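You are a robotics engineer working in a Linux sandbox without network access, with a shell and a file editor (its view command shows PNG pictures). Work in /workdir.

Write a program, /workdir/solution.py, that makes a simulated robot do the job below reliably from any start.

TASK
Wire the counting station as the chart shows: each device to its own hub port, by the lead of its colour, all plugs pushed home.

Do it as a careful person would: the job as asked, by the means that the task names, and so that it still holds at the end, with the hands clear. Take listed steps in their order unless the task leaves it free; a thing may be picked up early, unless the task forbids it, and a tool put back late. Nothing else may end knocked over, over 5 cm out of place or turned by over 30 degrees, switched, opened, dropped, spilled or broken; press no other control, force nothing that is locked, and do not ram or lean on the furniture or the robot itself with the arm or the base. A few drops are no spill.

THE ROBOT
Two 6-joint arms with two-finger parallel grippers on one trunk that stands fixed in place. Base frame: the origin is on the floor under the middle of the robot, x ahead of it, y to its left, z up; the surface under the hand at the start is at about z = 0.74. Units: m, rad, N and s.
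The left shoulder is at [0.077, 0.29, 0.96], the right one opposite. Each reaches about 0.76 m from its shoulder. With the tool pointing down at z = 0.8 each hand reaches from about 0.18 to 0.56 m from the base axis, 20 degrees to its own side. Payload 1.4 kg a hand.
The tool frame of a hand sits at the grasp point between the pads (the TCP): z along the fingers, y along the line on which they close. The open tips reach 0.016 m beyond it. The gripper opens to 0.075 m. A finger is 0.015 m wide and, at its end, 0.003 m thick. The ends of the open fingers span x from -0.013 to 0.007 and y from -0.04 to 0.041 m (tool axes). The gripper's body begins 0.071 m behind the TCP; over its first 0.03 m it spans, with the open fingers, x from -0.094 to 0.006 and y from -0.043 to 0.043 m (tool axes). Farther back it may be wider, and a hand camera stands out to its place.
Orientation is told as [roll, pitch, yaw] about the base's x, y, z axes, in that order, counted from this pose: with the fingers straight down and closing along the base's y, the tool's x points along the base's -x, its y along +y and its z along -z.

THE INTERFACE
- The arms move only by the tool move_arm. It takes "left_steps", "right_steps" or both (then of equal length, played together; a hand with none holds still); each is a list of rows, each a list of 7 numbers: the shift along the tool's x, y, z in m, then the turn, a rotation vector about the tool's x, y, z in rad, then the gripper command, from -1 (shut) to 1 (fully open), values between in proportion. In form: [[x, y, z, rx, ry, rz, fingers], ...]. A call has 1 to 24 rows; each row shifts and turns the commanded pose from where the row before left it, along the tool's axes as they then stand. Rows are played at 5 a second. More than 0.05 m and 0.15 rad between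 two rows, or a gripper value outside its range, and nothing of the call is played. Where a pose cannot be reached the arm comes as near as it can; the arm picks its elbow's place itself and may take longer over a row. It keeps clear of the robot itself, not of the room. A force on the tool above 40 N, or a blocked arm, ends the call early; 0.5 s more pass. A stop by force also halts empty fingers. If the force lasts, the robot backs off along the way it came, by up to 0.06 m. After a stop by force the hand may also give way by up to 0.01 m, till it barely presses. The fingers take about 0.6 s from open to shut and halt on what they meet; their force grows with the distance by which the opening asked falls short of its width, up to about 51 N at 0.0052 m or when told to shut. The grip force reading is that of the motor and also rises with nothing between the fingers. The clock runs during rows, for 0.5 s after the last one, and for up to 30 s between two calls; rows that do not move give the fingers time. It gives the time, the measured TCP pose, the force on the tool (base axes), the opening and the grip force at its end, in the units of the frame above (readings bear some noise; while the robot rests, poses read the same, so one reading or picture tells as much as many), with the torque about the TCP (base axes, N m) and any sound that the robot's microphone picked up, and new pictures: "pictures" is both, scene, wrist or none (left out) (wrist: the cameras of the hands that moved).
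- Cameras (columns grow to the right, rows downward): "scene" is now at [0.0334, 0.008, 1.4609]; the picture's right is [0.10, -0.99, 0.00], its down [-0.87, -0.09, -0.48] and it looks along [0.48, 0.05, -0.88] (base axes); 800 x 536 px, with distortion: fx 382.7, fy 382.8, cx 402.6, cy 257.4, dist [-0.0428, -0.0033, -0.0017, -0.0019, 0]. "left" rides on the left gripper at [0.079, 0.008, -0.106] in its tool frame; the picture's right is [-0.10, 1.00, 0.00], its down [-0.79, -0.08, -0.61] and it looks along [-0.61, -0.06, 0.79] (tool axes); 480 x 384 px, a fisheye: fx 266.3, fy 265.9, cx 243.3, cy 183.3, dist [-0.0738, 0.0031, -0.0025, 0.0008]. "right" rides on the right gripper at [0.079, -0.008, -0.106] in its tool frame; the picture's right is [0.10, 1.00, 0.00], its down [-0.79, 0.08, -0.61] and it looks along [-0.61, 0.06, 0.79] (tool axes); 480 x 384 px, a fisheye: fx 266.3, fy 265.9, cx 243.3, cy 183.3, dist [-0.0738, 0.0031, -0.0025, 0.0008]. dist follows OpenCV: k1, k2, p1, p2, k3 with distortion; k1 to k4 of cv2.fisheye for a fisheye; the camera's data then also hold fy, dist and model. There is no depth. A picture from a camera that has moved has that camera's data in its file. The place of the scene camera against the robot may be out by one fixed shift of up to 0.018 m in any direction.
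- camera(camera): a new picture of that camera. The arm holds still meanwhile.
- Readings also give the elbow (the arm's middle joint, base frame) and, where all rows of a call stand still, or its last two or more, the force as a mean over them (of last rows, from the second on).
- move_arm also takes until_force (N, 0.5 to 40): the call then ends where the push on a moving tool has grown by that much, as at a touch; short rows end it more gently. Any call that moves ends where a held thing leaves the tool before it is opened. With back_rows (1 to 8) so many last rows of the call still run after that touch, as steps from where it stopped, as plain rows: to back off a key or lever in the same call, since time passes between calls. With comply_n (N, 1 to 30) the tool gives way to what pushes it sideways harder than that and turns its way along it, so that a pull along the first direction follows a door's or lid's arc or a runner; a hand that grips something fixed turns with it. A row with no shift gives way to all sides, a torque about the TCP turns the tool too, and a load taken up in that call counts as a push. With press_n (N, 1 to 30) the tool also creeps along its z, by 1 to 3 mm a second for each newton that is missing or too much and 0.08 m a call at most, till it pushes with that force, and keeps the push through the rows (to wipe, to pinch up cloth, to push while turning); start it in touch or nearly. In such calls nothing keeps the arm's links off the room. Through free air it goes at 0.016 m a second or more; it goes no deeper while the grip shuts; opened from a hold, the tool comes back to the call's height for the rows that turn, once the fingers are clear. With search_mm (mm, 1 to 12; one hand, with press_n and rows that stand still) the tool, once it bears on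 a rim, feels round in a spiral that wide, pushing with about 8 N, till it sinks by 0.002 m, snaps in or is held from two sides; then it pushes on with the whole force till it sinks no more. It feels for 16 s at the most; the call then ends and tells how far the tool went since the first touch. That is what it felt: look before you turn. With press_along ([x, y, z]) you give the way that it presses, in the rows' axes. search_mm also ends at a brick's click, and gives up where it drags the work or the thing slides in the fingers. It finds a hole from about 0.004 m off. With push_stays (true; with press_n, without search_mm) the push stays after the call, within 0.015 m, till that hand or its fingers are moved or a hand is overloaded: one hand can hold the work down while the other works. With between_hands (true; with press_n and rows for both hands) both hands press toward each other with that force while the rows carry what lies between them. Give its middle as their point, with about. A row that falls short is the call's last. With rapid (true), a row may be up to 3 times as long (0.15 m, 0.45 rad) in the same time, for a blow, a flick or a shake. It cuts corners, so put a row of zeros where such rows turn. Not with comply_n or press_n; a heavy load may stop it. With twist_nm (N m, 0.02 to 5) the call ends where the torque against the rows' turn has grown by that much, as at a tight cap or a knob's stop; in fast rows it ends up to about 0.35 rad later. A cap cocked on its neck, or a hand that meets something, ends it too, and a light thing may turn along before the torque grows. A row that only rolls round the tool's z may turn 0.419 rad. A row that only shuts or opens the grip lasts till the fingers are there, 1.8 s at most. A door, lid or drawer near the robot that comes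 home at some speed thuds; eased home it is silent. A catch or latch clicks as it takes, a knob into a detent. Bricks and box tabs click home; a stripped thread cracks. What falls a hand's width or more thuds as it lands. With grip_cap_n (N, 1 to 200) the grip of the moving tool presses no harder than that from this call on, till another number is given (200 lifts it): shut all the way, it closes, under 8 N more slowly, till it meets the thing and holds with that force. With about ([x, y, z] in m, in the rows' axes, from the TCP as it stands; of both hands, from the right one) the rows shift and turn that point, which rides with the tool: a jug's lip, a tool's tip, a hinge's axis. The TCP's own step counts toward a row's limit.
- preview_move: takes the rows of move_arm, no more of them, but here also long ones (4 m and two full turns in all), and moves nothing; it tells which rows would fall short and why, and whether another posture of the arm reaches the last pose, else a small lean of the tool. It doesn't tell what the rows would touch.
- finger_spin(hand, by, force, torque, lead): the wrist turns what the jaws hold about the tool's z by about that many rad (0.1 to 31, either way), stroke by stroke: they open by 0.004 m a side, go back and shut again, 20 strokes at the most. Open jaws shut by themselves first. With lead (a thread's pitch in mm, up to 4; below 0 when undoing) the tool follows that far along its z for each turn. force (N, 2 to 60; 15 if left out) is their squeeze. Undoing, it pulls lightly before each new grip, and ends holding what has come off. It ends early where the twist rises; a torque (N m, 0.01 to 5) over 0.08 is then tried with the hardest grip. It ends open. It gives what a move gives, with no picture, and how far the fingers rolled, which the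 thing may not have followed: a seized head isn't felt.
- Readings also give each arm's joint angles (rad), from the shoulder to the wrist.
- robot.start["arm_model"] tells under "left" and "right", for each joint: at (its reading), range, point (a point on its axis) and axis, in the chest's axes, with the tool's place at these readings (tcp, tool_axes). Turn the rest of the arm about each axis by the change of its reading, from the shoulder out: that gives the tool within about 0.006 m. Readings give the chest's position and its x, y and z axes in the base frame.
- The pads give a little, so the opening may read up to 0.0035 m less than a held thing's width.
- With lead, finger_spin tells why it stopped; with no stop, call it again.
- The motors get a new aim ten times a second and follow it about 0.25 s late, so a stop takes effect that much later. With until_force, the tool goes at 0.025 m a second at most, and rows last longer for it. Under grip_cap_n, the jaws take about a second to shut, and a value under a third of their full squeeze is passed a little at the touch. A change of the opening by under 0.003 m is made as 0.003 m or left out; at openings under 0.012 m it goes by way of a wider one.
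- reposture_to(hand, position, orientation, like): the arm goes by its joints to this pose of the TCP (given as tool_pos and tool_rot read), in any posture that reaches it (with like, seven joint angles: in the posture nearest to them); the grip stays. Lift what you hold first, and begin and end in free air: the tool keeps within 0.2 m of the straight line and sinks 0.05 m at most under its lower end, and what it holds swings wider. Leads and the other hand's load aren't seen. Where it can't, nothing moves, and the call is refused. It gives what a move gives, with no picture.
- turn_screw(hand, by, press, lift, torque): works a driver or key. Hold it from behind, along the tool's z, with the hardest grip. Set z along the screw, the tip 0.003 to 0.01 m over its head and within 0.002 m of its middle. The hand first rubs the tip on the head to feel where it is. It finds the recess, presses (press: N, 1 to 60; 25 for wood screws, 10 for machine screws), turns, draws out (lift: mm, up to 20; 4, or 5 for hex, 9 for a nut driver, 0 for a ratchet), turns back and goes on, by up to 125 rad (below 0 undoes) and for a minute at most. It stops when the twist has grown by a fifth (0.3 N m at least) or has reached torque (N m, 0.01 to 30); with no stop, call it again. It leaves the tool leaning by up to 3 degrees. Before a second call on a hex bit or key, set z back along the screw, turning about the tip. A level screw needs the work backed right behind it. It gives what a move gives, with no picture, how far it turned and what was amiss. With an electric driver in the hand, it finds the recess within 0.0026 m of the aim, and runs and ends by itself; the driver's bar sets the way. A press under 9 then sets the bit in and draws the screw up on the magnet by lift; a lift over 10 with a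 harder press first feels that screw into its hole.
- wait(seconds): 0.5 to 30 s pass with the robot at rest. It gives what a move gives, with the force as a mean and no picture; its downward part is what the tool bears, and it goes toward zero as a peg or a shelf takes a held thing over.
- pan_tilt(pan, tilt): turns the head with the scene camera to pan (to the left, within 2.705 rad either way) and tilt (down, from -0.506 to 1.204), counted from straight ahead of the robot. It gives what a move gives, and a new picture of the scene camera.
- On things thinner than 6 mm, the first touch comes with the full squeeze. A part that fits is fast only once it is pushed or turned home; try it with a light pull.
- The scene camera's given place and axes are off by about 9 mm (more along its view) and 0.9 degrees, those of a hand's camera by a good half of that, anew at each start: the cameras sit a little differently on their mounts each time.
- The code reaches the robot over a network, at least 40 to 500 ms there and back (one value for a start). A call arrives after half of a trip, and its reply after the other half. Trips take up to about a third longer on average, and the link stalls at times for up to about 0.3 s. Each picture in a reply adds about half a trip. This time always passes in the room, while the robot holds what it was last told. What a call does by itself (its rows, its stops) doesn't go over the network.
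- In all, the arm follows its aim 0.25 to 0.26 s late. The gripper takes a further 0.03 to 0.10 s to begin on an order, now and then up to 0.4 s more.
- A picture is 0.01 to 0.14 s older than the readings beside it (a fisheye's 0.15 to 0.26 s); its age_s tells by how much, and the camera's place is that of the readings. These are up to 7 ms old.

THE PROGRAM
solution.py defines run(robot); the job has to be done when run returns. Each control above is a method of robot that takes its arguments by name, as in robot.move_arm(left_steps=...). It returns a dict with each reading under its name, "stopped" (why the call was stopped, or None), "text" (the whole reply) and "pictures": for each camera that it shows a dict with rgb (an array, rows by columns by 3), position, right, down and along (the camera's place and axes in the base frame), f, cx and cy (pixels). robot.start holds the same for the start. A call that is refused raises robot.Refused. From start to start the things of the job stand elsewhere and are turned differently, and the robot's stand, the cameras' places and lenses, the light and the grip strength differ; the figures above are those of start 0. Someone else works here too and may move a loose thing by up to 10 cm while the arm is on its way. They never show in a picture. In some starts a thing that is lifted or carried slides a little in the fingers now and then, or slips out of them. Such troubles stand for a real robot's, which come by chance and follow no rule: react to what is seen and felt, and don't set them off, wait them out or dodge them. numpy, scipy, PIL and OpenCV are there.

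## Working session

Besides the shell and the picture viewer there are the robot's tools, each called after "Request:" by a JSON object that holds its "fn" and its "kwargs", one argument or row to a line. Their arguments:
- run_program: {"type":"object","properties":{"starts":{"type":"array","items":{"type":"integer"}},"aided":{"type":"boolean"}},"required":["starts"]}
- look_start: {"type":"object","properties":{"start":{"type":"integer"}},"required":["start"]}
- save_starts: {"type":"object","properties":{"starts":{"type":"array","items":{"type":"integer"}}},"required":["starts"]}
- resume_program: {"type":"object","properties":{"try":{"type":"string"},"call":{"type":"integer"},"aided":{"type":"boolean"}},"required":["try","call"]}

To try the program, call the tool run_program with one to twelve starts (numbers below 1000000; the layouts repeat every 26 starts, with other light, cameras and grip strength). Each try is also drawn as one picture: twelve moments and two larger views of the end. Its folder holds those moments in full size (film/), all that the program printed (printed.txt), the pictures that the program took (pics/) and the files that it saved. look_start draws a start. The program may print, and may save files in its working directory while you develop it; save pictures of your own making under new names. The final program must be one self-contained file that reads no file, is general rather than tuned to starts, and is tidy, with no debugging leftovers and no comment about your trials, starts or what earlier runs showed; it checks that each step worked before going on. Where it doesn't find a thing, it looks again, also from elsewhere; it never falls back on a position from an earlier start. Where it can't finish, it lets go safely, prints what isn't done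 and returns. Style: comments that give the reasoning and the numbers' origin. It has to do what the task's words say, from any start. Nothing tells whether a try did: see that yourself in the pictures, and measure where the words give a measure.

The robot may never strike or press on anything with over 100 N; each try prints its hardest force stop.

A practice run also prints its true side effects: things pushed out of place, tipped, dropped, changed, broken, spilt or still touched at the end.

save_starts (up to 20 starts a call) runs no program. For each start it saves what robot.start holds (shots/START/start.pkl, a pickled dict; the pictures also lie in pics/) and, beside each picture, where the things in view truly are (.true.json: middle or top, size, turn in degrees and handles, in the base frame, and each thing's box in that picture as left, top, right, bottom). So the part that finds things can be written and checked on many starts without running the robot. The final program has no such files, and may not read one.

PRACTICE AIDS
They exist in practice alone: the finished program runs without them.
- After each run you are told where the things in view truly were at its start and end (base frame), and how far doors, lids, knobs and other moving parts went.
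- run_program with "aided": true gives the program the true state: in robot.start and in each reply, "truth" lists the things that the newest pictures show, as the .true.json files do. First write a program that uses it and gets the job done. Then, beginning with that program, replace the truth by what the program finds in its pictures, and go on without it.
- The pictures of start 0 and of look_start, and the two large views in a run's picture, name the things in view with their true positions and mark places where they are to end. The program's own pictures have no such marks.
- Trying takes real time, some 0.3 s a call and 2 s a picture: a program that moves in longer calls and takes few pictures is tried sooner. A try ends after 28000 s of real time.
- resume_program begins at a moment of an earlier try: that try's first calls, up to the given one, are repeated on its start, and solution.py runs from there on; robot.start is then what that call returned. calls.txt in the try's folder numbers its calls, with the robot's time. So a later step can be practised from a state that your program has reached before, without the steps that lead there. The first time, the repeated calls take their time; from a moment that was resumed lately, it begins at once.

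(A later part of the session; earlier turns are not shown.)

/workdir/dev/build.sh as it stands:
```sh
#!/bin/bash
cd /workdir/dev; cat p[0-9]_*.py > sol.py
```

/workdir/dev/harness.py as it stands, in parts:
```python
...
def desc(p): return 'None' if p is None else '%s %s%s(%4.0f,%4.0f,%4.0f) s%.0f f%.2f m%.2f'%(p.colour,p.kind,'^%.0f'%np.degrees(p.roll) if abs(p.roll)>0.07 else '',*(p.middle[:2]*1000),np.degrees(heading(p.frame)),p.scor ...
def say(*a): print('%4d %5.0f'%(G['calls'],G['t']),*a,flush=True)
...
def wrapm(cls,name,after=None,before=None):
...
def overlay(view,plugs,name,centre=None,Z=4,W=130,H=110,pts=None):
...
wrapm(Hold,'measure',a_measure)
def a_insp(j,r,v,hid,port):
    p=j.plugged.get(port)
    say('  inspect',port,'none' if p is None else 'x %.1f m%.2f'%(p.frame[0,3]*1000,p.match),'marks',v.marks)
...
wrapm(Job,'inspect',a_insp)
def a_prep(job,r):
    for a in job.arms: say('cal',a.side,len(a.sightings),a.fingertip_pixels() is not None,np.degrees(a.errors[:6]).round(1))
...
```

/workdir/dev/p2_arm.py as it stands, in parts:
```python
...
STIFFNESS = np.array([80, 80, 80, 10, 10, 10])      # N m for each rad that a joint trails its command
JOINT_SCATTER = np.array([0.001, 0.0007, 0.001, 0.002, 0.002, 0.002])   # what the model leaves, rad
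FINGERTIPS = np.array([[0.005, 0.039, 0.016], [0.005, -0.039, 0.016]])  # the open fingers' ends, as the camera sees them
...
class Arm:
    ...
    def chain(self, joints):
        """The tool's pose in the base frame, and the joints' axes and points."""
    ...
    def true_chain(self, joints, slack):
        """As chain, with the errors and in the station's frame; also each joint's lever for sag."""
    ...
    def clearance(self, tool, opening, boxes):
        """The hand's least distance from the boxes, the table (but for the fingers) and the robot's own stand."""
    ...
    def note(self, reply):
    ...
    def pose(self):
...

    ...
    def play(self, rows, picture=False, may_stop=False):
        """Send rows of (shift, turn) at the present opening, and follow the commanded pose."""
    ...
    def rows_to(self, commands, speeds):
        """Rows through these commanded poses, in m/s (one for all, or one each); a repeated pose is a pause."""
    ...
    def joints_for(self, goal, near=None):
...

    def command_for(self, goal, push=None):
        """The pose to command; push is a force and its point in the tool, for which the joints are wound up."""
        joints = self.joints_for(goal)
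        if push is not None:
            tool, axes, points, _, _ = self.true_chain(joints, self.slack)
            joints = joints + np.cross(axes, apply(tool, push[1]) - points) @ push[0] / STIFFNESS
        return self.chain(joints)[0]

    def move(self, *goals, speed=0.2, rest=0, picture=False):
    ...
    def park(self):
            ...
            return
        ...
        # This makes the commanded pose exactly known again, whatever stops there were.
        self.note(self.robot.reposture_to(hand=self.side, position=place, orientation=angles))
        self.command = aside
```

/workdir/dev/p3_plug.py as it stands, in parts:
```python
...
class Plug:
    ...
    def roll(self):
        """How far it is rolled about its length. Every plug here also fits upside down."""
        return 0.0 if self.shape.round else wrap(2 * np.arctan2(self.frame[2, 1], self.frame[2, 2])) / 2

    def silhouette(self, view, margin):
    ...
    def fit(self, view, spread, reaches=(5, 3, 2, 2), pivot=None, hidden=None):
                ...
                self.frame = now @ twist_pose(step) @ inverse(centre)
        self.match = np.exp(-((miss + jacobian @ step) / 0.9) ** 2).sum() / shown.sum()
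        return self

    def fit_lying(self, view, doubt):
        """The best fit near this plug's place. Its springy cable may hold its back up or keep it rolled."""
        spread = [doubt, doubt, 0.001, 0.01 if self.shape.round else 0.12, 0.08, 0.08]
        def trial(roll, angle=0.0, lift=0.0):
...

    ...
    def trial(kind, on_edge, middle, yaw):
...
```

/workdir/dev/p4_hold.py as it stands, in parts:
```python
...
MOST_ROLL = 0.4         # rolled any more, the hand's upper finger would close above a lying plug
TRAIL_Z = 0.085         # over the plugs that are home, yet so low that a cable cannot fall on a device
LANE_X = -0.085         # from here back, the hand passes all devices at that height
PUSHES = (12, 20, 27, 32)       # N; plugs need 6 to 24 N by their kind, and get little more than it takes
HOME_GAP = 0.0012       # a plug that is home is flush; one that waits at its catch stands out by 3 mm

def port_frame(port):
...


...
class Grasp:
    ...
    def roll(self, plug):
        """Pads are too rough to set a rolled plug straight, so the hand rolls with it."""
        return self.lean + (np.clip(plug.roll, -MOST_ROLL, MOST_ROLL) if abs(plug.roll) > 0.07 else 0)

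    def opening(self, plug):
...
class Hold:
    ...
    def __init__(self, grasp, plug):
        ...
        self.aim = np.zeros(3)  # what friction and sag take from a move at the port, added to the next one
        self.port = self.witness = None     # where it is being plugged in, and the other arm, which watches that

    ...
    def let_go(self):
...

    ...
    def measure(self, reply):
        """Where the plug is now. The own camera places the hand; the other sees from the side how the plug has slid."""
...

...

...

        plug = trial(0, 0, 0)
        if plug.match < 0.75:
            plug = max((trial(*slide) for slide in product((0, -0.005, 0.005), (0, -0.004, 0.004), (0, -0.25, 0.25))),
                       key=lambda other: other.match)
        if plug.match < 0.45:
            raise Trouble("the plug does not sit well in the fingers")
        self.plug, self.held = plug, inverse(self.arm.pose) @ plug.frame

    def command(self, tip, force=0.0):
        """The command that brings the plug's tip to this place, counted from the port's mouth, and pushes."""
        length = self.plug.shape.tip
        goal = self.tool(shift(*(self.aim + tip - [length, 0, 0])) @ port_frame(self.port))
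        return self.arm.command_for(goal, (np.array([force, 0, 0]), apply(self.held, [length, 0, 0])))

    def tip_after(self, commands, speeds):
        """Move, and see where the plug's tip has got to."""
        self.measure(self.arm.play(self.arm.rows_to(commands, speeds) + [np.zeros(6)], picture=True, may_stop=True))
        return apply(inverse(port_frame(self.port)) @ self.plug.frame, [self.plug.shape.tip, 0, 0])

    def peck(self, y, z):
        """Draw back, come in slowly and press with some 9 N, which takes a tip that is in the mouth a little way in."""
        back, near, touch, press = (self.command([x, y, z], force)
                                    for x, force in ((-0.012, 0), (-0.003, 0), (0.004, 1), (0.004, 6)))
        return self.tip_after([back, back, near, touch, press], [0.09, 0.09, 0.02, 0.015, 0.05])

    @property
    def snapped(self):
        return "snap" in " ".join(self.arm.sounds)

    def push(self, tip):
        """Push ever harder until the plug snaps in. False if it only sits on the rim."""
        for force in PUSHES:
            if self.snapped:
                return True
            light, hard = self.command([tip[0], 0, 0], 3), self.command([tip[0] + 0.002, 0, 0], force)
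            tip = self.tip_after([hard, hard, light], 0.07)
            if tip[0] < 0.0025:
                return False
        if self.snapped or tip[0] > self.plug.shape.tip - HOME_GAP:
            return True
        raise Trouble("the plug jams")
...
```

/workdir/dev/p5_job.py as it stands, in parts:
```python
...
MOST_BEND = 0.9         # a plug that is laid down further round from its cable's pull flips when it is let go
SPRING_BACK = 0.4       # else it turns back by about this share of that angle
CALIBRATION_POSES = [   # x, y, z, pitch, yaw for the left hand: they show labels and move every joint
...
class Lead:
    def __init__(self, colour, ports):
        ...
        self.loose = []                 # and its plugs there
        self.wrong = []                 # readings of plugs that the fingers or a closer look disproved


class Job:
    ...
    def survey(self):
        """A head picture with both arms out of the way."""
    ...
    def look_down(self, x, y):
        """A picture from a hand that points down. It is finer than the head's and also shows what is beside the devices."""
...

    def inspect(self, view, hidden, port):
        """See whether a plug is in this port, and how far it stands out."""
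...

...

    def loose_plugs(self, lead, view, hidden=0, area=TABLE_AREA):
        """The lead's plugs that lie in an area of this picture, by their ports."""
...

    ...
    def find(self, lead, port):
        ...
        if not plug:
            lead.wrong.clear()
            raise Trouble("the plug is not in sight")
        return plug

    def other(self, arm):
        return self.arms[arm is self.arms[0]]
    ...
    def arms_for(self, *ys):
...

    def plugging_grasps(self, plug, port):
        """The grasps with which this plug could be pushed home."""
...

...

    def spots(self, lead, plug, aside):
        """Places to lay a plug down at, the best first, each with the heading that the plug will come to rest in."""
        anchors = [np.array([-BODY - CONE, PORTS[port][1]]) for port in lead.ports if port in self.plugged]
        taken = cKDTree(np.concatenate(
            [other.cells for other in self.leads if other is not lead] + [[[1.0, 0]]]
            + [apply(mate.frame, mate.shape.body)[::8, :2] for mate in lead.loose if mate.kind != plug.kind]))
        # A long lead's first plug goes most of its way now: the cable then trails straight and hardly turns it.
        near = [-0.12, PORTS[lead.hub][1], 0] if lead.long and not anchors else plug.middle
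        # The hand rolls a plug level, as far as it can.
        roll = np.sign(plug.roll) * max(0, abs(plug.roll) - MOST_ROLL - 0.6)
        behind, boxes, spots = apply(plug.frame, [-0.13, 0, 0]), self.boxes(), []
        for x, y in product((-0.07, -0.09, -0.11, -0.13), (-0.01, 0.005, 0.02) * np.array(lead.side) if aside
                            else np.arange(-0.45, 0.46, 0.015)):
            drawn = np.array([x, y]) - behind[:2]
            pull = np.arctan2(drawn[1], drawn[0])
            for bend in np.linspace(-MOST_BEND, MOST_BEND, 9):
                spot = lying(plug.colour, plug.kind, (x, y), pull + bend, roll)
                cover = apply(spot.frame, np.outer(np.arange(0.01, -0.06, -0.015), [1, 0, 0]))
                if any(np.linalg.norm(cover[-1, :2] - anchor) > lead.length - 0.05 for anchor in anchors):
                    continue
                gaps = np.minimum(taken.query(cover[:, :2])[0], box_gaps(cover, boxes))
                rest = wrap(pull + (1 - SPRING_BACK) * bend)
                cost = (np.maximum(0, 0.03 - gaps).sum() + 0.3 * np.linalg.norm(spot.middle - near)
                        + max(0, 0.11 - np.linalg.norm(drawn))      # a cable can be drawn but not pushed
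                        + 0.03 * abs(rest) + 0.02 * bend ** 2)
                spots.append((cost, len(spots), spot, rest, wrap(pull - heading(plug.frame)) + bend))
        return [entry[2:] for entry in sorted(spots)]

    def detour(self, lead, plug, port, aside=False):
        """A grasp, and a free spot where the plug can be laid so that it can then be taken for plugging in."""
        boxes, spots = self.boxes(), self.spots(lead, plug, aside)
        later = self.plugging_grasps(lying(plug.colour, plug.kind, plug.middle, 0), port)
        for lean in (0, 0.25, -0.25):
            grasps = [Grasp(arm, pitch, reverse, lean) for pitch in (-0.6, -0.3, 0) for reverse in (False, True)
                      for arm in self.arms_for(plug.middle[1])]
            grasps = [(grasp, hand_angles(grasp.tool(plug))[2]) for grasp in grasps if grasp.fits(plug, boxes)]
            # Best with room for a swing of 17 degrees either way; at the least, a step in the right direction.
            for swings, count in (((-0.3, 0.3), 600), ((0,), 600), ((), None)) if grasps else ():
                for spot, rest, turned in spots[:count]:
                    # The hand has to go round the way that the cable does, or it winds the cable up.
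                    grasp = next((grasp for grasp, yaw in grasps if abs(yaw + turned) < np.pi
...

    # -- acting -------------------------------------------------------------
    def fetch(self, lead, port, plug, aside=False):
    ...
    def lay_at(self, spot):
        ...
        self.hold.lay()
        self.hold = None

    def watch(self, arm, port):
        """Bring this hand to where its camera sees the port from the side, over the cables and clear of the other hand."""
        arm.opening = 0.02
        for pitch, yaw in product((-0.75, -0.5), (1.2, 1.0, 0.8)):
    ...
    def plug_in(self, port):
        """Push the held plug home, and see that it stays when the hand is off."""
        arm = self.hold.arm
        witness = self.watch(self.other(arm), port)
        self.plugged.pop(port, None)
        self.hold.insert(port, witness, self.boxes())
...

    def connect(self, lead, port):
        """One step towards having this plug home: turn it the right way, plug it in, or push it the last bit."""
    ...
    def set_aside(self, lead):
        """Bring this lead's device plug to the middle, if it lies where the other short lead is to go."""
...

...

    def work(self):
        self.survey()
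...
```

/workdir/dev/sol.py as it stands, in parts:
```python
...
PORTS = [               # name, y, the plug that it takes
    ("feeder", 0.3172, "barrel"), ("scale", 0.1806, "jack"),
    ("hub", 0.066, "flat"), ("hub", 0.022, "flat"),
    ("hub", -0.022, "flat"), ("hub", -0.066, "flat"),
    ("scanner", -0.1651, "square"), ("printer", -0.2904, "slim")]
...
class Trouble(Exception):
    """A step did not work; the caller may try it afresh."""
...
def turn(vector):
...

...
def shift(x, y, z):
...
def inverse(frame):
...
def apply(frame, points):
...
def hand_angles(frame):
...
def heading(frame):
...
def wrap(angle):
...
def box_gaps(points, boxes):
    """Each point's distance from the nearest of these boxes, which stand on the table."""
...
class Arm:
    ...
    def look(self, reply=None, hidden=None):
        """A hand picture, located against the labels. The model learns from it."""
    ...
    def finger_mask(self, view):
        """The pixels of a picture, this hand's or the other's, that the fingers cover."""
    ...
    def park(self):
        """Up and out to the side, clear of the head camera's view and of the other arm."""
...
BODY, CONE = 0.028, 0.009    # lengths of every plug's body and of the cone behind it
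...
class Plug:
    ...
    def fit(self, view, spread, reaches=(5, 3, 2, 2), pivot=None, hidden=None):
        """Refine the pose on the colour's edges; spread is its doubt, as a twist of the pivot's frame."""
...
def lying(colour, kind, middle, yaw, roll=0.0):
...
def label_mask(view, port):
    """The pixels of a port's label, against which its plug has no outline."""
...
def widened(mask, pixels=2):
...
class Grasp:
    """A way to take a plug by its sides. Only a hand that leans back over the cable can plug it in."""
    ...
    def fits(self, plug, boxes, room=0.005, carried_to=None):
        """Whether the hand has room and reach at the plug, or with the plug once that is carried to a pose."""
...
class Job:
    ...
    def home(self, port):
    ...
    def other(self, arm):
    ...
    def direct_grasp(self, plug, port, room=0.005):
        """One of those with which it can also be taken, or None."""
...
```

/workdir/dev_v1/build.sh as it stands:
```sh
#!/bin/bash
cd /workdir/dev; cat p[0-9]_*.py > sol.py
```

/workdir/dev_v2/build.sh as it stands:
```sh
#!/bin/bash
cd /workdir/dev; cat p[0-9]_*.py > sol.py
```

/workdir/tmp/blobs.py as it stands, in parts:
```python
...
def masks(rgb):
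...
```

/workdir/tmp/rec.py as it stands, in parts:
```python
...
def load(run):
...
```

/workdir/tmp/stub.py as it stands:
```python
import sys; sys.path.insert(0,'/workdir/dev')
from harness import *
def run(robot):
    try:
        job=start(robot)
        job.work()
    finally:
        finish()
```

Request:
{"fn": "resume_program", "kwargs": {
  "try": "017_start3",
  "call": 63
}}

```text
start 3: the program crashed; ended at 130 s after 2 calls; force stops 0; side effects: none; picture: runs/019_start3/film.png
truly, at the start (base frame, m): green lead middle [0.515, 0.461, 0.742]; green flat plug middle [0.387, 0.405, 0.745], turned 104.0 degrees; green barrel plug middle [0.376, 0.452, 0.745], turned 104.0 degrees; blue lead middle [0.372, -0.198, 0.742]; blue flat plug middle [0.365, -0.103, 0.745], turned -10.0 degrees; blue jack plug middle [0.413, -0.11, 0.745], turned -10.0 degrees; red lead middle [0.398, 0.213, 0.742]; red flat plug middle [0.415, 0.123, 0.745], turned 176.0 degrees; red square plug middle [0.367, 0.125, 0.746], turned 176.0 degrees; yellow lead middle [0.55, -0.385, 0.742]; yellow flat plug middle [0.436, -0.454, 0.745], turned 111.0 degrees; yellow slim plug middle [0.42, -0.409, 0.744], turned 111.0 degrees; blank block middle [0.378, -0.591, 0.75], turned -13.0 degrees; figure five block middle [0.436, -0.591, 0.752], turned -84.0 degrees; letter f block middle [0.376, -0.649, 0.752], turned -78.0 degrees; letter r block middle [0.439, -0.644, 0.752], turned -76.0 degrees
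truly, at the end (base frame, m): green lead middle [0.515, 0.461, 0.742]; green flat plug middle [0.387, 0.405, 0.745], turned 104.0 degrees; green barrel plug middle [0.376, 0.452, 0.745], turned 104.0 degrees; blue lead middle [0.372, -0.198, 0.742]; blue flat plug middle [0.365, -0.103, 0.745], turned -10.0 degrees; blue jack plug middle [0.413, -0.11, 0.745], turned -10.0 degrees; red lead middle [0.359, -0.068, 0.751]; red flat plug middle [0.446, -0.056, 0.775], turned -90.0 degrees; red square plug middle [0.405, 0.002, 0.746], turned -24.0 degrees; yellow lead middle [0.55, -0.385, 0.742]; yellow flat plug middle [0.436, -0.454, 0.745], turned 111.0 degrees; yellow slim plug middle [0.42, -0.409, 0.744], turned 111.0 degrees; wiring chart middle [0.742, 0.1, 0.873], turned -84.0 degrees
  64     0 SURVEY home [5]
  65   130    ! move_arm None None []
Traceback (most recent call last):
  File "solution.py", line 8, in run
    a.travel(pose(hand_axes(0,-0.7,0),[-0.16,0.066,0.06]))
    ~~~~~~~~^^^^^^^^^^^^^^^^^^^^^^^^^^^^^^^^^^^^^^^^^^^^^^
  File "/workdir/dev/sol.py", line 639, in travel
    return self.move(self.highest(self.pose, height), self.highest(goal, height), goal, **options)
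           ~~~~~~~~~^^^^^^^^^^^^^^^^^^^^^^^^^^^^^^^^^^^^^^^^^^^^^^^^^^^^^^^^^^^^^^^^^^^^^^^^^^^^^^
  File "/workdir/dev/sol.py", line 634, in move
    return self.play(self.rows_to(commands, speed) + [np.zeros(6)] * (rest + picture), picture)
           ~~~~~~~~~^^^^^^^^^^^^^^^^^^^^^^^^^^^^^^^^^^^^^^^^^^^^^^^^^^^^^^^^^^^^^^^^^^^^^^^^^^^
  File "/workdir/dev/harness.py", line 25, in g
    r=f(self,*a,**k)
  File "/workdir/dev/sol.py", line 584, in play
    raise Trouble(f"the {self.side} arm stopped ({why})")
sol.Trouble: the right arm stopped (out of reach)
```

```bash
cd /workdir; sed -i 's/\[-0.16,0.066,0.06\]/[-0.09,0.066,0.08]/; s/cycle(-0.14,0,.free.)/cycle(-0.08,0,"free",z=0.08)/; s/cycle(-0.14,4,.free4.)/cycle(-0.08,4,"free4",z=0.08)/' solution.py; tail -7 solution.py
```

```text
                a.play(rows+[np.zeros(6)],may_stop=True)
                if len(cs)==3: lag('%s %d'%(tag,i))
    cycle(-0.08,0,"free",z=0.08)
    cycle(-0.08,4,"free4",z=0.08)
    a.travel(pose(hand_axes(0,-0.7,0),[-0.05,0.044,0.06]),0.07)
    cycle(-0.015,4,'touch4',y=0.044)
    cycle(-0.015,0,'touch',y=0.044)
```

Request:
{"fn": "resume_program", "kwargs": {
  "try": "017_start3",
  "call": 63
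}}

```text
start 3: the program ran to its end; ended at 384 s after 67 calls; force stops 0; side effects: none; picture: runs/020_start3/film.png
truly, at the start (base frame, m): green lead middle [0.515, 0.461, 0.742]; green flat plug middle [0.387, 0.405, 0.745], turned 104.0 degrees; green barrel plug middle [0.376, 0.452, 0.745], turned 104.0 degrees; blue lead middle [0.372, -0.198, 0.742]; blue flat plug middle [0.365, -0.103, 0.745], turned -10.0 degrees; blue jack plug middle [0.413, -0.11, 0.745], turned -10.0 degrees; red lead middle [0.398, 0.213, 0.742]; red flat plug middle [0.415, 0.123, 0.745], turned 176.0 degrees; red square plug middle [0.367, 0.125, 0.746], turned 176.0 degrees; yellow lead middle [0.55, -0.385, 0.742]; yellow flat plug middle [0.436, -0.454, 0.745], turned 111.0 degrees; yellow slim plug middle [0.42, -0.409, 0.744], turned 111.0 degrees; blank block middle [0.378, -0.591, 0.75], turned -13.0 degrees; figure five block middle [0.436, -0.591, 0.752], turned -84.0 degrees; letter f block middle [0.376, -0.649, 0.752], turned -78.0 degrees; letter r block middle [0.439, -0.644, 0.752], turned -76.0 degrees
truly, at the end (base frame, m): green lead middle [0.515, 0.461, 0.742]; green flat plug middle [0.387, 0.405, 0.745], turned 104.0 degrees; green barrel plug middle [0.376, 0.452, 0.745], turned 104.0 degrees; blue lead middle [0.372, -0.198, 0.742]; blue flat plug middle [0.365, -0.103, 0.745], turned -10.0 degrees; blue jack plug middle [0.413, -0.11, 0.745], turned -10.0 degrees; red lead middle [0.359, -0.068, 0.751]; red flat plug middle [0.446, -0.056, 0.775], turned -90.0 degrees; red square plug middle [0.405, 0.002, 0.746], turned -24.0 degrees; yellow lead middle [0.55, -0.385, 0.742]; yellow flat plug middle [0.436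, -0.454, 0.745], turned 111.0 degrees; yellow slim plug middle [0.42, -0.409, 0.744], turned 111.0 degrees; wiring chart middle [0.742, 0.1, 0.873], turned -84.0 degrees
  64     0 SURVEY home [5]
windup [26.6  0.2 15.8]
free 0 [-0.2  1.5  2.6] [-4. -2.  6.] [-0.6  0.1  0.4]
free 3 [-1.8  1.8  0.3] [-2. -7. 10.] [-1.2 -0.9 -0.1]
free 7 [-3.   2.4 -0.5] [ 0. -1.  6.] [-0.6 -0.6 -0.8]
free 11 [-2.8  4.5 -1.3] [-2. -2. 11.] [-0.1 -0.5  1.2]
windup [26.6  0.2 15.8]
free4 0 [-2.5  5.  -1.2] [-1. -4. 12.] [-0.1  0.4  0.3]
free4 3 [-2.9  5.8 -0.9] [-3. -7. 15.] [-0.9 -1.7 -0.6]
free4 7 [-2.4  4.6 -2.3] [ 1. -4. 18.] [-0.3 -0.5 -0.5]
free4 11 [-3.4  3.9 -1.9] [ 1. -2. 18.] [-0.1 -0.9  0.3]
windup [28.2  0.1 19.4]
touch4 0 [-2.6  4.5 -0.5] [-6. -4. 16.] [-0.3  0.   0.2]
touch4 3 [-3.   4.  -1.4] [-7. -6. 17.] [-1.   0.6  0.3]
touch4 7 [-3.6  5.  -1.9] [-13.  -7.  18.] [ 0.6  1.  -0.3]
touch4 11 [-2.1  4.6 -0.1] [-17. -12.  23.] [-1.6 -0.8 -0.3]
windup [28.2  0.2 19.4]
touch 0 [-3.2  4.2 -2. ] [-14.  -9.  18.] [-1.   0.  -0.1]
touch 3 [-1.5  4.  -3.2] [-14. -12.  18.] [-0.  -0.7  0.5]
touch 7 [ 0.4  3.4 -4.2] [-15. -16.  16.] [-0. -1.  0.]
touch 11 [ 2.3  4.1 -5.2] [-20. -18.  15.] [-1.3 -2.1  0.8]
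```

```bash
cd /workdir; cp -r dev dev_v3; cp tmp/stub.py solution.py; python3 - <<'EOF'
import re
def sub(f,a,b):
    s=open(f).read(); assert s.count(a)==1,(f,a,s.count(a)); open(f,'w').write(s.replace(a,b))
# ---- arm
f='dev/p2_arm.py'
sub(f,'''JOINT_SCATTER =''','''FRICTION_SPAN = np.array([0.012, 0.022, 0.022, 0.016, 0.008, 0.008])   # a joint may stay put while its command turns this far
JOINT_SCATTER =''')
sub(f,'''    def command_for(self, goal, push=None):
        """The pose to command; push is a force and its point in the tool, for which the joints are wound up."""
        joints = self.joints_for(goal)
        if push is not None:
            tool, axes, points, _, _ = self.true_chain(joints, self.slack)
            joints = joints + np.cross(axes, apply(tool, push[1]) - points) @ push[0] / STIFFNESS
        return self.chain(joints)[0]
''','''    def wind_up(self, joints, point, force):
        """How far the soft joints' commands must lead, for a point of the tool to push with this force."""
        tool, axes, points, _, _ = self.true_chain(joints, self.slack)
        return np.cross(axes, apply(tool, point) - points) @ force / STIFFNESS
''')
sub(f,'''        self.note(self.robot.reposture_to(hand=self.side, position=place, orientation=angles))
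        self.command = aside''','''        self.note(self.robot.reposture_to(hand=self.side, position=place, orientation=angles))
        self.command = aside''')
# ---- plug
f='dev/p3_plug.py'
sub(f,'''        """How far it is rolled about its length. Every plug here also fits upside down."""
        return 0.0 if self.shape.round else wrap(2 * np.arctan2(self.frame[2, 1], self.frame[2, 2])) / 2
''','''        """How far it is rolled about its length."""
        return 0.0 if self.shape.round else np.arctan2(self.frame[2, 1], self.frame[2, 2])
''')
sub(f,'''        self.match = np.exp(-((miss + jacobian @ step) / 0.9) ** 2).sum() / shown.sum()
        return self
''','''        self.match = np.exp(-((miss + jacobian @ step) / 0.9) ** 2).sum() / shown.sum()
        if self.frame[2, 2] < 0:    # every plug here also fits upside down, so its upper side counts as its top
            self.frame = self.frame @ pose(turn([np.pi, 0, 0]))
        return self
''')
# ---- hold
f='dev/p4_hold.py'
sub(f,'''TRAIL_Z =''','''ON_EDGE = 0.95          # a plug that is rolled further than this is taken by its broad faces
TRAIL_Z =''')
sub(f,'HOME_GAP = 0.0012 ','HOME_GAP = 0.0018 ')
sub(f,'''        return self.lean + (np.clip(plug.roll, -MOST_ROLL, MOST_ROLL) if abs(plug.roll) > 0.07 else 0)
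''','''        roll = plug.roll - np.copysign(np.pi / 2, plug.roll) * (abs(plug.roll) > ON_EDGE)
        return self.lean + (np.clip(roll, -MOST_ROLL, MOST_ROLL) if abs(roll) > 0.07 else 0)
''')
s=open(f).read()
i=s.index('        plug = trial(0, 0, 0)')
s=s[:i]+'''        plug = trial(0, 0, 0)
        if plug.match < 0.7:
            slid = max((trial(*slide) for slide in product((0, -0.005, 0.005), (0, -0.004, 0.004), (0, -0.25, 0.25))),
                       key=lambda other: other.match)
            if slid.match > max(0.6, plug.match + 0.15):
                plug = slid
        # In deep shadow there is no outline to fit; the plug then counts as held as before.
        if plug.match > 0.45:
            self.plug, self.held = plug, inverse(self.arm.pose) @ plug.frame

    @property
    def tip(self):
        """The end of the plug's tip, counted from the middle of the port's mouth."""
        return apply(inverse(port_frame(self.port)) @ self.plug.frame, [self.plug.shape.tip, 0, 0])

    def joints(self, x, y=0.0, z=0.0, force=0.0):
        """The joint commands that bring the tip to this place, straight along the port, and push."""
        length = self.plug.shape.tip
        joints = self.arm.joints_for(self.tool(shift(*(self.aim + [x - length, y, z])) @ port_frame(self.port)))
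        return joints + self.arm.wind_up(joints, apply(self.held, [length, 0, 0]), [force, 0, 0])

    def go(self, way, speeds, picture=True):
        arm = self.arm
        rows = arm.rows_to([arm.chain(joints)[0] for joints in way], speeds)
        return arm.play(rows + [np.zeros(6)], picture, may_stop=True)

    def peck(self, y, z):
        """Draw back, come in slowly and press with some 9 N, which takes a tip that is in the mouth a little way in."""
        near = self.joints(-0.003, y, z)
        self.measure(self.go([self.joints(-0.01, y, z), near + self.run_up, near + self.run_up, near,
                              self.joints(0.004, y, z, 1), self.joints(0.004, y, z, 6)],
                             [0.09, 0.06, 0.06, 0.025, 0.015, 0.05]))

    @property
    def snapped(self):
        return "snap" in " ".join(self.arm.sounds)

    def push(self):
        """Push ever harder until the plug snaps in. False if it only sits on the rim."""
        for force in PUSHES:
            if self.snapped:
                return True
            depth = self.tip[0]
            hard = self.joints(depth + 0.002, force=force)
            reply = self.go([hard, hard, self.joints(depth, force=3)], 0.07)
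            if not self.snapped:
                self.measure(reply)
                if self.tip[0] < 0.0025:
                    return False
        if self.snapped or self.tip[0] > self.plug.shape.tip - HOME_GAP:
            return True
        raise Trouble("the plug jams")

    def insert(self, port, witness, boxes):
        """Find the port by pecks, each aimed by pictures of the last, and push the plug home."""
        self.port, self.witness = port, witness
        self.arm.sounds.clear()
        self.measure(None)
        if self.arm.clearance(self.tool(port_frame(port)), self.arm.width, boxes) < -0.003:
            raise Trouble("the plug has tipped in the fingers")
        # If every joint comes in from the same side each time, its friction leaves the same error each time.
        near = self.joints(-0.003)
        turns = self.joints(-0.018) - near
        self.run_up = np.copysign(np.maximum(np.abs(turns), FRICTION_SPAN), turns)
        if self.tip[0] < -0.002:
            self.measure(self.go([near + self.run_up] * 2 + [near], [0.06, 0.06, 0.025]))
            self.aim[1:] -= 0.8 * self.tip[1:]
        # The mouth catches a tip within about 1 mm. Each miss makes the port less likely to be just there.
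        spots = np.array(list(product(np.arange(-6, 7), repeat=2))) * 0.0005
        odds = (1 + ((spots / 0.001) ** 2).sum(1)) ** -2
        for _ in range(16):
            if self.tip[0] > 0.001 and self.push():
                # Slack first: joints that are still wound up would jerk the opening fingers into the device.
                self.go([self.joints(self.plug.shape.tip)], 0.05, picture=False)
                return self.let_go()
            if self.tip[0] > -0.002:
                odds *= 1 - 0.7 * np.exp(-((spots - self.tip[1:]) ** 2).sum(1) / 0.001 ** 2)
            spot = spots[odds.argmax()]
            self.peck(*spot)
            if self.tip[0] < -0.004:
                raise Trouble("something is in the way at the port")
            if self.tip[0] < 0.001:
                self.aim[1:] -= 0.6 * np.clip(self.tip[1:] - spot, -0.004, 0.004)
        raise Trouble("the tip does not find the port")
'''
s=s.replace('''        self.port = self.witness = None ''','''        self.run_up = None      # joint turns from just before the port to where a peck starts
        self.port = self.witness = None ''')
open(f,'w').write(s)
EOF
grep -n "command_for" dev/p*.py
```

```text
(no output)
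```

```bash
cd /workdir; python3 - <<'EOF'
def sub(f,a,b):
    s=open(f).read(); assert s.count(a)==1,(f,a,s.count(a)); open(f,'w').write(s.replace(a,b))
def between(f,a,b,new):
    s=open(f).read(); i=s.index(a); j=s.index(b,i) if b else len(s); open(f,'w').write(s[:i]+new+s[j:])
f='dev/p5_job.py'
between(f,'    def inspect(self, view','    def loose_plugs','''    def seated(self, view, hidden, port):
        """The plug that this picture shows in the port, or None."""
        colour = self.station.colours[port]
        covers = [hidden, label_mask(view, port)] + [mask for other, mask in view.masks.items() if other != colour]
        plug = max((Plug(colour, PORTS[port][2], shift(-gap, 0, 0) @ port_frame(port))
                    .fit(view, [0.003, 0.0003, 0.0002, 0.02, 0.01, 0.02], (3, 2, 2), hidden=widened(np.max(covers, 0), 1))
                    for gap in (0, 0.003, 0.006, 0.009)), key=lambda plug: plug.match + 10 * plug.frame[0, 3])
        return plug if plug.match > 0.45 else None

    def inspect(self, *ports):
        """See from above which of these neighbouring ports hold a plug, and how far it stands out."""
        middle = np.mean([PORTS[port][1] for port in ports])
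        expected = [port for port in ports if self.plugged.pop(port, None)]
        for x, y in ((-0.04, 0), (-0.05, 0.06), (-0.05, -0.06)):
            view, hidden = self.look_down(x, middle + y)
            for port in ports:
                plug = None if self.home(port) else self.seated(view, hidden, port)
                if plug:
                    self.plugged[port] = plug
            if all(map(self.home, expected)):
                break

    def inspect_all(self):
        for arm in self.arms:
            arm.sounds.clear()
        for port in range(0, len(PORTS), 2):
            self.inspect(port, port + 1)

''')
between(f,'    def spots(self','    # -- acting','''    def spots(self, lead, plug, aside):
        """Places to lay a plug down at, the best first, each with the heading that the plug will come to rest in."""
        anchors = [np.array([-BODY - CONE, PORTS[port][1]]) for port in lead.ports if port in self.plugged]
        taken = cKDTree(np.concatenate(
            [other.cells for other in self.leads if other is not lead] + [[[1.0, 0]]]
            + [apply(mate.frame, mate.shape.body)[::8, :2] for mate in lead.loose if mate.kind != plug.kind]))
        # A long lead's first plug goes most of its way now: the cable then trails straight and hardly turns it.
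        near = [-0.12, PORTS[lead.hub][1], 0] if lead.long and not anchors else plug.middle
        behind, boxes, spots = apply(plug.frame, [-0.13, 0, 0]), self.boxes(), []
        for x, y in product((-0.07, -0.09, -0.11, -0.13), (-0.01, 0.005, 0.02) * np.array(lead.side) if aside
                            else np.arange(-0.45, 0.46, 0.015)):
            drawn = np.array([x, y]) - behind[:2]
            pull = np.arctan2(drawn[1], drawn[0])
            for bend in np.linspace(-MOST_BEND, MOST_BEND, 9):
                spot = lying(plug.colour, plug.kind, (x, y), pull + bend)
                cover = apply(spot.frame, np.outer(np.arange(0.01, -0.06, -0.015), [1, 0, 0]))
                if any(np.linalg.norm(cover[-1, :2] - anchor) > lead.length - 0.05 for anchor in anchors):
                    continue
                gaps = np.minimum(taken.query(cover[:, :2])[0], box_gaps(cover, boxes))
                rest = wrap(pull + (1 - SPRING_BACK) * bend)
                cost = (np.maximum(0, 0.03 - gaps).sum() + 0.3 * np.linalg.norm(spot.middle - near)
                        + max(0, 0.11 - np.linalg.norm(drawn))      # a cable can be drawn but not pushed
                        + 0.03 * abs(rest) + 0.02 * bend ** 2)
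                spots.append((cost, len(spots), spot, rest, wrap(pull - heading(plug.frame)) + bend))
        return [entry[2:] for entry in sorted(spots)[:500]]

    def detour(self, lead, plug, port, aside=False):
        """A grasp, and a free spot where the plug can be laid so that it can then be taken for plugging in."""
        boxes, spots = self.boxes(), self.spots(lead, plug, aside)
        later = self.plugging_grasps(lying(plug.colour, plug.kind, plug.middle, 0), port)
        # The hand rolls a plug level, or one on edge past its tipping point: the other way if that did not last.
        rolls = [0] if abs(plug.roll) < ON_EDGE else [plug.roll + TIP_OVER * lead.tipping * way for way in (1, -1)]
        for lean in (0, 0.25, -0.25):
            grasps = [Grasp(arm, pitch, reverse, lean) for pitch in (-0.6, -0.3, 0) for reverse in (False, True)
                      for arm in self.arms_for(plug.middle[1])]
            grasps = [(grasp, hand_angles(grasp.tool(plug))[2]) for grasp in grasps if grasp.fits(plug, boxes)]
            # Best with room for a swing of 17 degrees either way; at the least, a step in the right direction.
            for roll, swings in product(rolls, ((-0.3, 0.3), (0,), ())) if grasps else ():
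                for spot, rest, turned in spots:
                    spot = lying(plug.colour, plug.kind, spot.middle, heading(spot.frame), roll)
                    # The hand has to go round the way that the cable does, or it winds the cable up.
                    grasp = next((grasp for grasp, yaw in grasps if abs(yaw + turned) < np.pi
                                  and grasp.fits(plug, boxes, carried_to=spot.frame)), None)
                    laid = (lying(plug.colour, plug.kind, spot.middle, rest + swing) for swing in swings)
                    if grasp and all(any(next_grasp.fits(way, boxes) for next_grasp in later) for way in laid):
                        return grasp, spot
        raise Trouble("no grasp reaches the plug")

''')
sub(f,'''SPRING_BACK = 0.4 ''','''TIP_OVER = 0.8          # a plug on edge falls over from 0.5 to 0.7 rad on, by its kind
SPRING_BACK = 0.4 ''')
sub(f,'''        self.wrong = [] ''','''        self.tipping = 1                # the way that a plug on edge is tipped over next
        self.wrong = [] ''')
sub(f,'''        lead.wrong.clear()
        return spot
''','''        lead.wrong.clear()
        if abs(plug.roll) > ON_EDGE:
            lead.tipping *= -1
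        return spot
''')
sub(f,'''        self.hold = None
        view = witness.look()
        self.inspect(view, arm.finger_mask(view), port)
        witness.park()
''','''        self.plugged[port], self.hold = self.hold.plug, None
        witness.park()
        self.inspect(port)
''')
sub(f,'''        arm = self.hold.arm
        witness = self.watch(self.other(arm), port)
''','''        witness = self.watch(self.other(self.hold.arm), port)
''')
between(f,'    def work(self)',None,'''    def advance(self, lead, port, waiting):
        """Work on one plug until it is home, or until three things have gone wrong."""
        troubles = 0
        for count in range(7):
            if self.home(port) or troubles == 3:
                return
            try:
                if not (waiting and count < 3 and waiting.device not in self.plugged and self.set_aside(waiting)):
                    self.connect(lead, port)
            except Trouble as trouble:
                print(f"{lead.colour} {PORTS[port][2]} plug: {trouble}")
                troubles += 1
                self.let_go()
            if any("pop" in sound for arm in self.arms for sound in arm.sounds):
                self.inspect_all()
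            self.survey()

    def work(self):
        self.survey()
        steps = self.steps()
        for _ in range(3):
            for step in steps:
                self.advance(*step)
            self.inspect_all()
            self.survey()
            if all(map(self.home, range(len(PORTS)))):
                break
''')
f='dev/harness.py'
between(f,'def a_insp','def a_prep','''def a_insp(j,p,v,hid,port):
    say('  inspect',port,'none' if p is None else 'x %.1f m%.2f'%(p.frame[0,3]*1000,p.match),'marks',v.marks)
    overlay(v,[p or Plug(j.station.colours[port],PORTS[port][2],port_frame(port))],'inspect',Z=6,W=86,H=73)
wrapm(Job,'seated',a_insp)
''')
EOF
bash dev/build.sh; cat tmp/plan2.py | head -30; ls runs/017_start3/cp*
```

```text
import sys,pickle,time;sys.path.insert(0,'/workdir/dev')
import os;os.chdir('/workdir/tmp')
from harness import *
job,_=pickle.load(open('/workdir/runs/016_start3/cp_022.pkl','rb'));job.plugged={}
job.__dict__.pop('home')
for l in job.leads: l.side=np.sign(PORTS[l.device][1]);l.loose=[]
L={l.colour:l for l in job.leads}
print([(a.colour,b) for a,b,c in job.steps()])
def t(c,k,x,y,h,aside=False,roll=0):
    l=L[c];port=[p for p in l.ports if PORTS[p][2]==k][0];p=lying(c,k,(x/1000,y/1000),np.radians(h),roll);t0=time.time()
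    g=None if aside else job.direct_grasp(p,port)
    print(desc(p),'direct',g and (g.arm.side,g.pitch))
    if not g:
        try: job.detour(l,p,port,aside)
        except Trouble as e: print(e)
    print('   %.1fs'%(time.time()-t0))
t('blue','jack',-49,-122,78,True);t('blue','flat',-96,-114,80);t('red','flat',-45,114,-93);t('red','square',-93,117,-93,True)
t('yellow','flat',-25,-463,-160);t('green','flat',-60,420,-170);t('green','flat',-100,300,175)
job.plugged[4]=None;t('yellow','slim',-92,-361,-96);t('yellow','slim',-92,-361,-130);t('yellow','slim',-92,-361,-50,roll=1.5)
job.plugged[3]=None;t('green','barrel',-92,381,96)
class A:
    def __getattr__(s,k): return lambda *a,**k:None
for port in range(8):
    for arm in job.arms:
        arm.travel=lambda goal,*a,**k:print(port,arm.side,show(goal))
        try: job.watch(arm,port)
        except Trouble as e: print(port,arm.side,e)
runs/017_start3/cp_022.pkl
runs/017_start3/cp_036.pkl
runs/017_start3/cp_063.pkl
runs/017_start3/cp_098.pkl
runs/017_start3/cp_126.pkl
runs/017_start3/cp_156.pkl
runs/017_start3/cp_189.pkl
runs/017_start3/cp_203.pkl
runs/017_start3/cp_204.pkl
runs/017_start3/cp_205.pkl
runs/017_start3/cp_206.pkl
runs/017_start3/cp_207.pkl
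runs/017_start3/cp_208.pkl
runs/017_start3/cp_209.pkl
runs/017_start3/cp_210.pkl
runs/017_start3/cp_239.pkl
runs/017_start3/cp_251.pkl
runs/017_start3/cp_282.pkl
runs/017_start3/cp_283.pkl
runs/017_start3/cp_284.pkl
runs/017_start3/cp_285.pkl
runs/017_start3/cp_286.pkl
runs/017_start3/cp_287.pkl
runs/017_start3/cp_288.pkl
runs/017_start3/cp_314.pkl
```

```bash
cd /workdir; cat > tmp/plan3.py <<'EOF'
import sys,pickle,time;sys.path.insert(0,'/workdir/dev')
import os;os.chdir('/workdir/tmp')
from harness import *
job,_=pickle.load(open('/workdir/runs/017_start3/cp_203.pkl','rb'))
for l in job.leads: l.tipping=1
L={l.colour:l for l in job.leads}
def t(c,k,x,y,h,aside=False,roll=0):
    l=L[c];port=[p for p in l.ports if PORTS[p][2]==k][0];p=lying(c,k,(x/1000,y/1000),np.radians(h),roll);t0=time.time()
    g=None if aside else job.direct_grasp(p,port)
    print(desc(p),'direct',g and (g.arm.side,g.pitch))
    if not g:
        try: job.detour(l,p,port,aside)
        except Trouble as e: print(e)
    print('   %.1fs'%(time.time()-t0))
for r in (1.5,-1.5,0.8):
  for tp in (1,-1):
    L['yellow'].tipping=tp
    t('yellow','flat',-127,-14,109,roll=r)
t('yellow','slim',-92,-361,-50,roll=1.5)
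t('yellow','slim',-190,-100,0)
t('yellow','slim',-170,-100,90)
t('yellow','slim',-12,-240,90)
t('yellow','slim',-20,-290,180)
t('yellow','slim',30,-222,0)
t('yellow','slim',60,-450,0)
EOF
python3 tmp/plan3.py
```

```text
yellow flat^86(-127, -14, 109) s0 f0.00 m0.00 direct None
   0     0   detour right pitch -0.6 rev False lean 0 -> yellow flat^132(-110, -15,  49) s0 f0.00 m0.00
   0.3s
yellow flat^86(-127, -14, 109) s0 f0.00 m0.00 direct None
   0     0   detour right pitch -0.6 rev False lean 0 -> yellow flat^40(-110, -15,  75) s0 f0.00 m0.00
   0.3s
yellow flat^-86(-127, -14, 109) s0 f0.00 m0.00 direct None
   0     0   detour right pitch -0.6 rev False lean 0 -> yellow flat^-40(-130,   0,  70) s0 f0.00 m0.00
   0.4s
yellow flat^-86(-127, -14, 109) s0 f0.00 m0.00 direct None
   0     0   detour right pitch -0.6 rev False lean 0 -> yellow flat^-132(-110, -15,  75) s0 f0.00 m0.00
   0.3s
yellow flat^46(-127, -14, 109) s0 f0.00 m0.00 direct None
   0     0   detour right pitch -0.6 rev False lean 0 -> yellow flat(-110, -15,  75) s0 f0.00 m0.00
   0.3s
yellow flat^46(-127, -14, 109) s0 f0.00 m0.00 direct None
   0     0   detour right pitch -0.6 rev False lean 0 -> yellow flat(-110, -15,  75) s0 f0.00 m0.00
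   0.3s
yellow slim^86( -92,-361, -50) s0 f0.00 m0.00 direct None
   0     0   detour right pitch -0.6 rev False lean 0 -> yellow slim^40(-110, -30,  51) s0 f0.00 m0.00
   0.2s
yellow slim(-190,-100,   0) s0 f0.00 m0.00 direct None
   0     0   detour right pitch 0 rev False lean 0 -> yellow slim(-110, -30,  -6) s0 f0.00 m0.00
   0.2s
yellow slim(-170,-100,  90) s0 f0.00 m0.00 direct ('right', -0.7)
   0.0s
yellow slim( -12,-240,  90) s0 f0.00 m0.00 direct None
no grasp reaches the plug
   0.2s
yellow slim( -20,-290, 180) s0 f0.00 m0.00 direct None
no grasp reaches the plug
   0.2s
yellow slim(  30,-222,   0) s0 f0.00 m0.00 direct None
no grasp reaches the plug
   0.2s
yellow slim(  60,-450,   0) s0 f0.00 m0.00 direct ('right', -0.7)
   0.0s
```

```bash
cd /workdir; sed -i 's/def spots(self, lead, plug, aside)/def spots(self, lead, plug, port, aside)/; s/self.spots(lead, plug, aside)/self.spots(lead, plug, port, aside)/; s/near = \[-0.12, PORTS\[lead.hub\]\[1\], 0\]/near = [-0.12, PORTS[port][1], 0]/' dev/p5_job.py; bash dev/build.sh
```

```text
(no output)
```

Request:
{"fn": "run_program", "kwargs": {
  "starts": [0,1]
}}

```text
start 0: the program crashed; ended at 267 s after 136 calls; force stops 0; side effects: count red lead b is still touched; count red lead is still touched; picture: runs/021_start0/film.png
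truly, at the start (base frame, m): green lead middle [0.471, 0.413, 0.744]; green flat plug middle [0.395, 0.313, 0.745], turned 71.0 degrees; green barrel plug middle [0.41, 0.359, 0.745], turned 71.0 degrees; blue lead middle [0.368, -0.11, 0.742]; blue flat plug middle [0.345, -0.018, 0.745], turned 0.0 degrees; blue jack plug middle [0.393, -0.015, 0.745], turned 0.0 degrees; red lead middle [0.401, 0.227, 0.742]; red flat plug middle [0.394, 0.135, 0.745], turned 160.0 degrees; red square plug middle [0.348, 0.15, 0.746], turned 160.0 degrees; yellow lead middle [0.468, -0.372, 0.742]; yellow flat plug middle [0.335, -0.363, 0.745], turned 76.0 degrees; yellow slim plug middle [0.348, -0.317, 0.744], turned 76.0 degrees; wiring chart middle [0.698, 0.005, 0.873], turned -100.0 degrees
truly, at the end (base frame, m): green lead middle [0.471, 0.413, 0.744]; green flat plug middle [0.395, 0.313, 0.745], turned 71.0 degrees; green barrel plug middle [0.41, 0.359, 0.745], turned 71.0 degrees; blue lead middle [0.357, 0.023, 0.759]; blue flat plug middle [0.446, 0.076, 0.776], turned -90.0 degrees; blue jack plug middle [0.44, 0.02, 0.745], turned -52.0 degrees; red lead middle [0.341, -0.049, 0.76]; red flat plug middle [0.446, -0.056, 0.776], turned -90.0 degrees; red square plug middle [0.394, -0.021, 0.768], turned 68.0 degrees; yellow lead middle [0.468, -0.372, 0.742]; yellow slim plug middle [0.348, -0.317, 0.744], turned 76.0 degrees; wiring chart middle [0.698, 0.005, 0.873], turned -100.0 degrees
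False lean 0 -> red square^-44( -70, -30,   4) s0 f0.00 m0.00
 129   252   hover red square^-85(-111,  48,  82) s0 f0.00 m0.94 tilt -5 off [-0.7  0.7  0.6] marks 209
 133   258   took right pitch -0.6 red square^-86(-112,  46,  83) s0 f0.00 m0.74 w 11.2 held [-8.5  0.  24.9] [  88.4  -56.8 -180. ] end in plug [-14.9   6.4   0.2]
red square plug: the right hand cannot reach [-0.081 -0.036  0.012]
 136   267 END home [2, 5] cpu 19
Traceback (most recent call last):
  File "/workdir/dev/sol.py", line 1500, in advance
    self.connect(lead, port)
    ~~~~~~~~~~~~^^^^^^^^^^^^
  File "/workdir/dev/sol.py", line 1453, in connect
    return self.lay_at(spot)
           ~~~~~~~~~~~^^^^^^
  File "/workdir/dev/sol.py", line 1415, in lay_at
    self.hold.lay()
    ~~~~~~~~~~~~~^^
  File "/workdir/dev/sol.py", line 1050, in lay
    arm.move(shift(0, 0, -0.001 - lowest) @ arm.pose, speed=0.06)
    ~~~~~~~~^^^^^^^^^^^^^^^^^^^^^^^^^^^^^^^^^^^^^^^^^^^^^^^^^^^^^
  File "/workdir/dev/sol.py", line 628, in move
    way = np.linspace(joints, self.joints_for(goal, joints), count + 1)
                              ~~~~~~~~~~~~~~~^^^^^^^^^^^^^^
  File "/workdir/dev/sol.py", line 610, in joints_for
    raise Trouble(f"the {self.side} hand cannot reach {goal[:3, 3].round(3)}")
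sol.Trouble: the right hand cannot reach [-0.081 -0.036  0.012]

During handling of the above exception, another exception occurred:

Traceback (most recent call last):
  File "solution.py", line 6, in run
    job.work()
    ~~~~~~~~^^
  File "/workdir/dev/sol.py", line 1514, in work
    self.advance(*step)
    ~~~~~~~~~~~~^^^^^^^
  File "/workdir/dev/sol.py", line 1504, in advance
    self.let_go()
    ~~~~~~~~~~~^^
  File "/workdir/dev/sol.py", line 1474, in let_go
    arm.move(shift(min(0, -0.09 - arm.pose[0, 3]), 0, 0) @ arm.pose, speed=0.05)
    ~~~~~~~~^^^^^^^^^^^^^^^^^^^^^^^^^^^^^^^^^^^^^^^^^^^^^^^^^^^^^^^^^^^^^^^^^^^^
  File "/workdir/dev/sol.py", line 628, in move
    way = np.linspace(joints, self.joints_for(goal, joints), count + 1)
                              ~~~~~~~~~~~~~~~^^^^^^^^^^^^^^
  File "/workdir/dev/sol.py", line 610, in joints_for
    raise Trouble(f"the {self.side} hand cannot reach {goal[:3, 3].round(3)}")
sol.Trouble: the right hand cannot reach [-0.09  -0.036  0.031]

start 1: the program crashed; ended at 82 s after 41 calls; force stops 0; side effects: count blue lead a is still touched; picture: runs/021_start1/film.png
truly, at the start (base frame, m): green lead middle [0.523, 0.374, 0.742]; green flat plug middle [0.384, 0.393, 0.745], turned 72.0 degrees; green barrel plug middle [0.399, 0.439, 0.745], turned 72.0 degrees; blue lead middle [0.329, -0.183, 0.742]; blue flat plug middle [0.299, -0.093, 0.745], turned 4.0 degrees; blue jack plug middle [0.346, -0.087, 0.745], turned 4.0 degrees; red lead middle [0.375, 0.154, 0.742]; red flat plug middle [0.342, 0.068, 0.745], turned 144.0 degrees; red square plug middle [0.302, 0.094, 0.746], turned 144.0 degrees; yellow lead middle [0.5, -0.469, 0.742]; yellow flat plug middle [0.37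, -0.5, 0.745], turned 93.0 degrees; yellow slim plug middle [0.369, -0.452, 0.744], turned 93.0 degrees
truly, at the end (base frame, m): green lead middle [0.523, 0.374, 0.742]; green flat plug middle [0.384, 0.393, 0.745], turned 72.0 degrees; green barrel plug middle [0.399, 0.439, 0.745], turned 72.0 degrees; blue lead middle [0.321, 0.015, 0.753]; blue flat plug middle [0.419, 0.027, 0.779], turned -90.0 degrees; blue jack plug middle [0.403, -0.039, 0.745], turned -106.0 degrees; red lead middle [0.375, 0.154, 0.742]; red flat plug middle [0.342, 0.068, 0.745], turned 144.0 degrees; red square plug middle [0.302, 0.094, 0.746], turned 144.0 degrees; yellow lead middle [0.5, -0.469, 0.742]; yellow flat plug middle [0.37, -0.5, 0.745], turned 93.0 degrees; yellow slim plug middle [0.369, -0.452, 0.744], turned 93.0 degrees; wiring chart middle [0.777, 0.015, 0.873], turned -69.0 degrees
    82    ! move_arm None None []
  41    82 END home [] cpu 6
Traceback (most recent call last):
  File "/workdir/dev/sol.py", line 1500, in advance
    self.connect(lead, port)
    ~~~~~~~~~~~~^^^^^^^^^^^^
  File "/workdir/dev/sol.py", line 1455, in connect
    self.plug_in(port)
    ~~~~~~~~~~~~^^^^^^
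  File "/workdir/dev/sol.py", line 1432, in plug_in
    witness = self.watch(self.other(self.hold.arm), port)
  File "/workdir/dev/sol.py", line 1426, in watch
    arm.travel(goal, 0.12, rest=1)
    ~~~~~~~~~~^^^^^^^^^^^^^^^^^^^^
  File "/workdir/dev/sol.py", line 637, in travel
    return self.move(self.highest(self.pose, height), self.highest(goal, height), goal, **options)
           ~~~~~~~~~^^^^^^^^^^^^^^^^^^^^^^^^^^^^^^^^^^^^^^^^^^^^^^^^^^^^^^^^^^^^^^^^^^^^^^^^^^^^^^
  File "/workdir/dev/sol.py", line 632, in move
    return self.play(self.rows_to(commands, speed) + [np.zeros(6)] * (rest + picture), picture)
           ~~~~~~~~~^^^^^^^^^^^^^^^^^^^^^^^^^^^^^^^^^^^^^^^^^^^^^^^^^^^^^^^^^^^^^^^^^^^^^^^^^^^
  File "/workdir/dev/harness.py", line 25, in g
    r=f(self,*a,**k)
  File "/workdir/dev/sol.py", line 585, in play
    raise Trouble(f"the {self.side} arm stopped ({why})")
sol.Trouble: the left arm stopped (out of reach)

During handling of the above exception, another exception occurred:

Traceback (most recent call last):
  File "solution.py", line 6, in run
    job.work()
    ~~~~~~~~^^
  File "/workdir/dev/sol.py", line 1514, in work
    self.advance(*step)
    ~~~~~~~~~~~~^^^^^^^
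  File "/workdir/dev/sol.py", line 1504, in advance
    self.let_go()
    ~~~~~~~~~~~^^
  File "/workdir/dev/sol.py", line 1474, in let_go
    arm.move(shift(min(0, -0.09 - arm.pose[0, 3]), 0, 0) @ arm.pose, speed=0.05)
    ~~~~~~~~^^^^^^^^^^^^^^^^^^^^^^^^^^^^^^^^^^^^^^^^^^^^^^^^^^^^^^^^^^^^^^^^^^^^
  File "/workdir/dev/sol.py", line 632, in move
    return self.play(self.rows_to(commands, speed) + [np.zeros(6)] * (rest + picture), picture)
           ~~~~~~~~~^^^^^^^^^^^^^^^^^^^^^^^^^^^^^^^^^^^^^^^^^^^^^^^^^^^^^^^^^^^^^^^^^^^^^^^^^^^
  File "/workdir/dev/harness.py", line 25, in g
    r=f(self,*a,**k)
  File "/workdir/dev/sol.py", line 585, in play
    raise Trouble(f"the {self.side} arm stopped ({why})")
sol.Trouble: the right arm stopped (out of reach)
```

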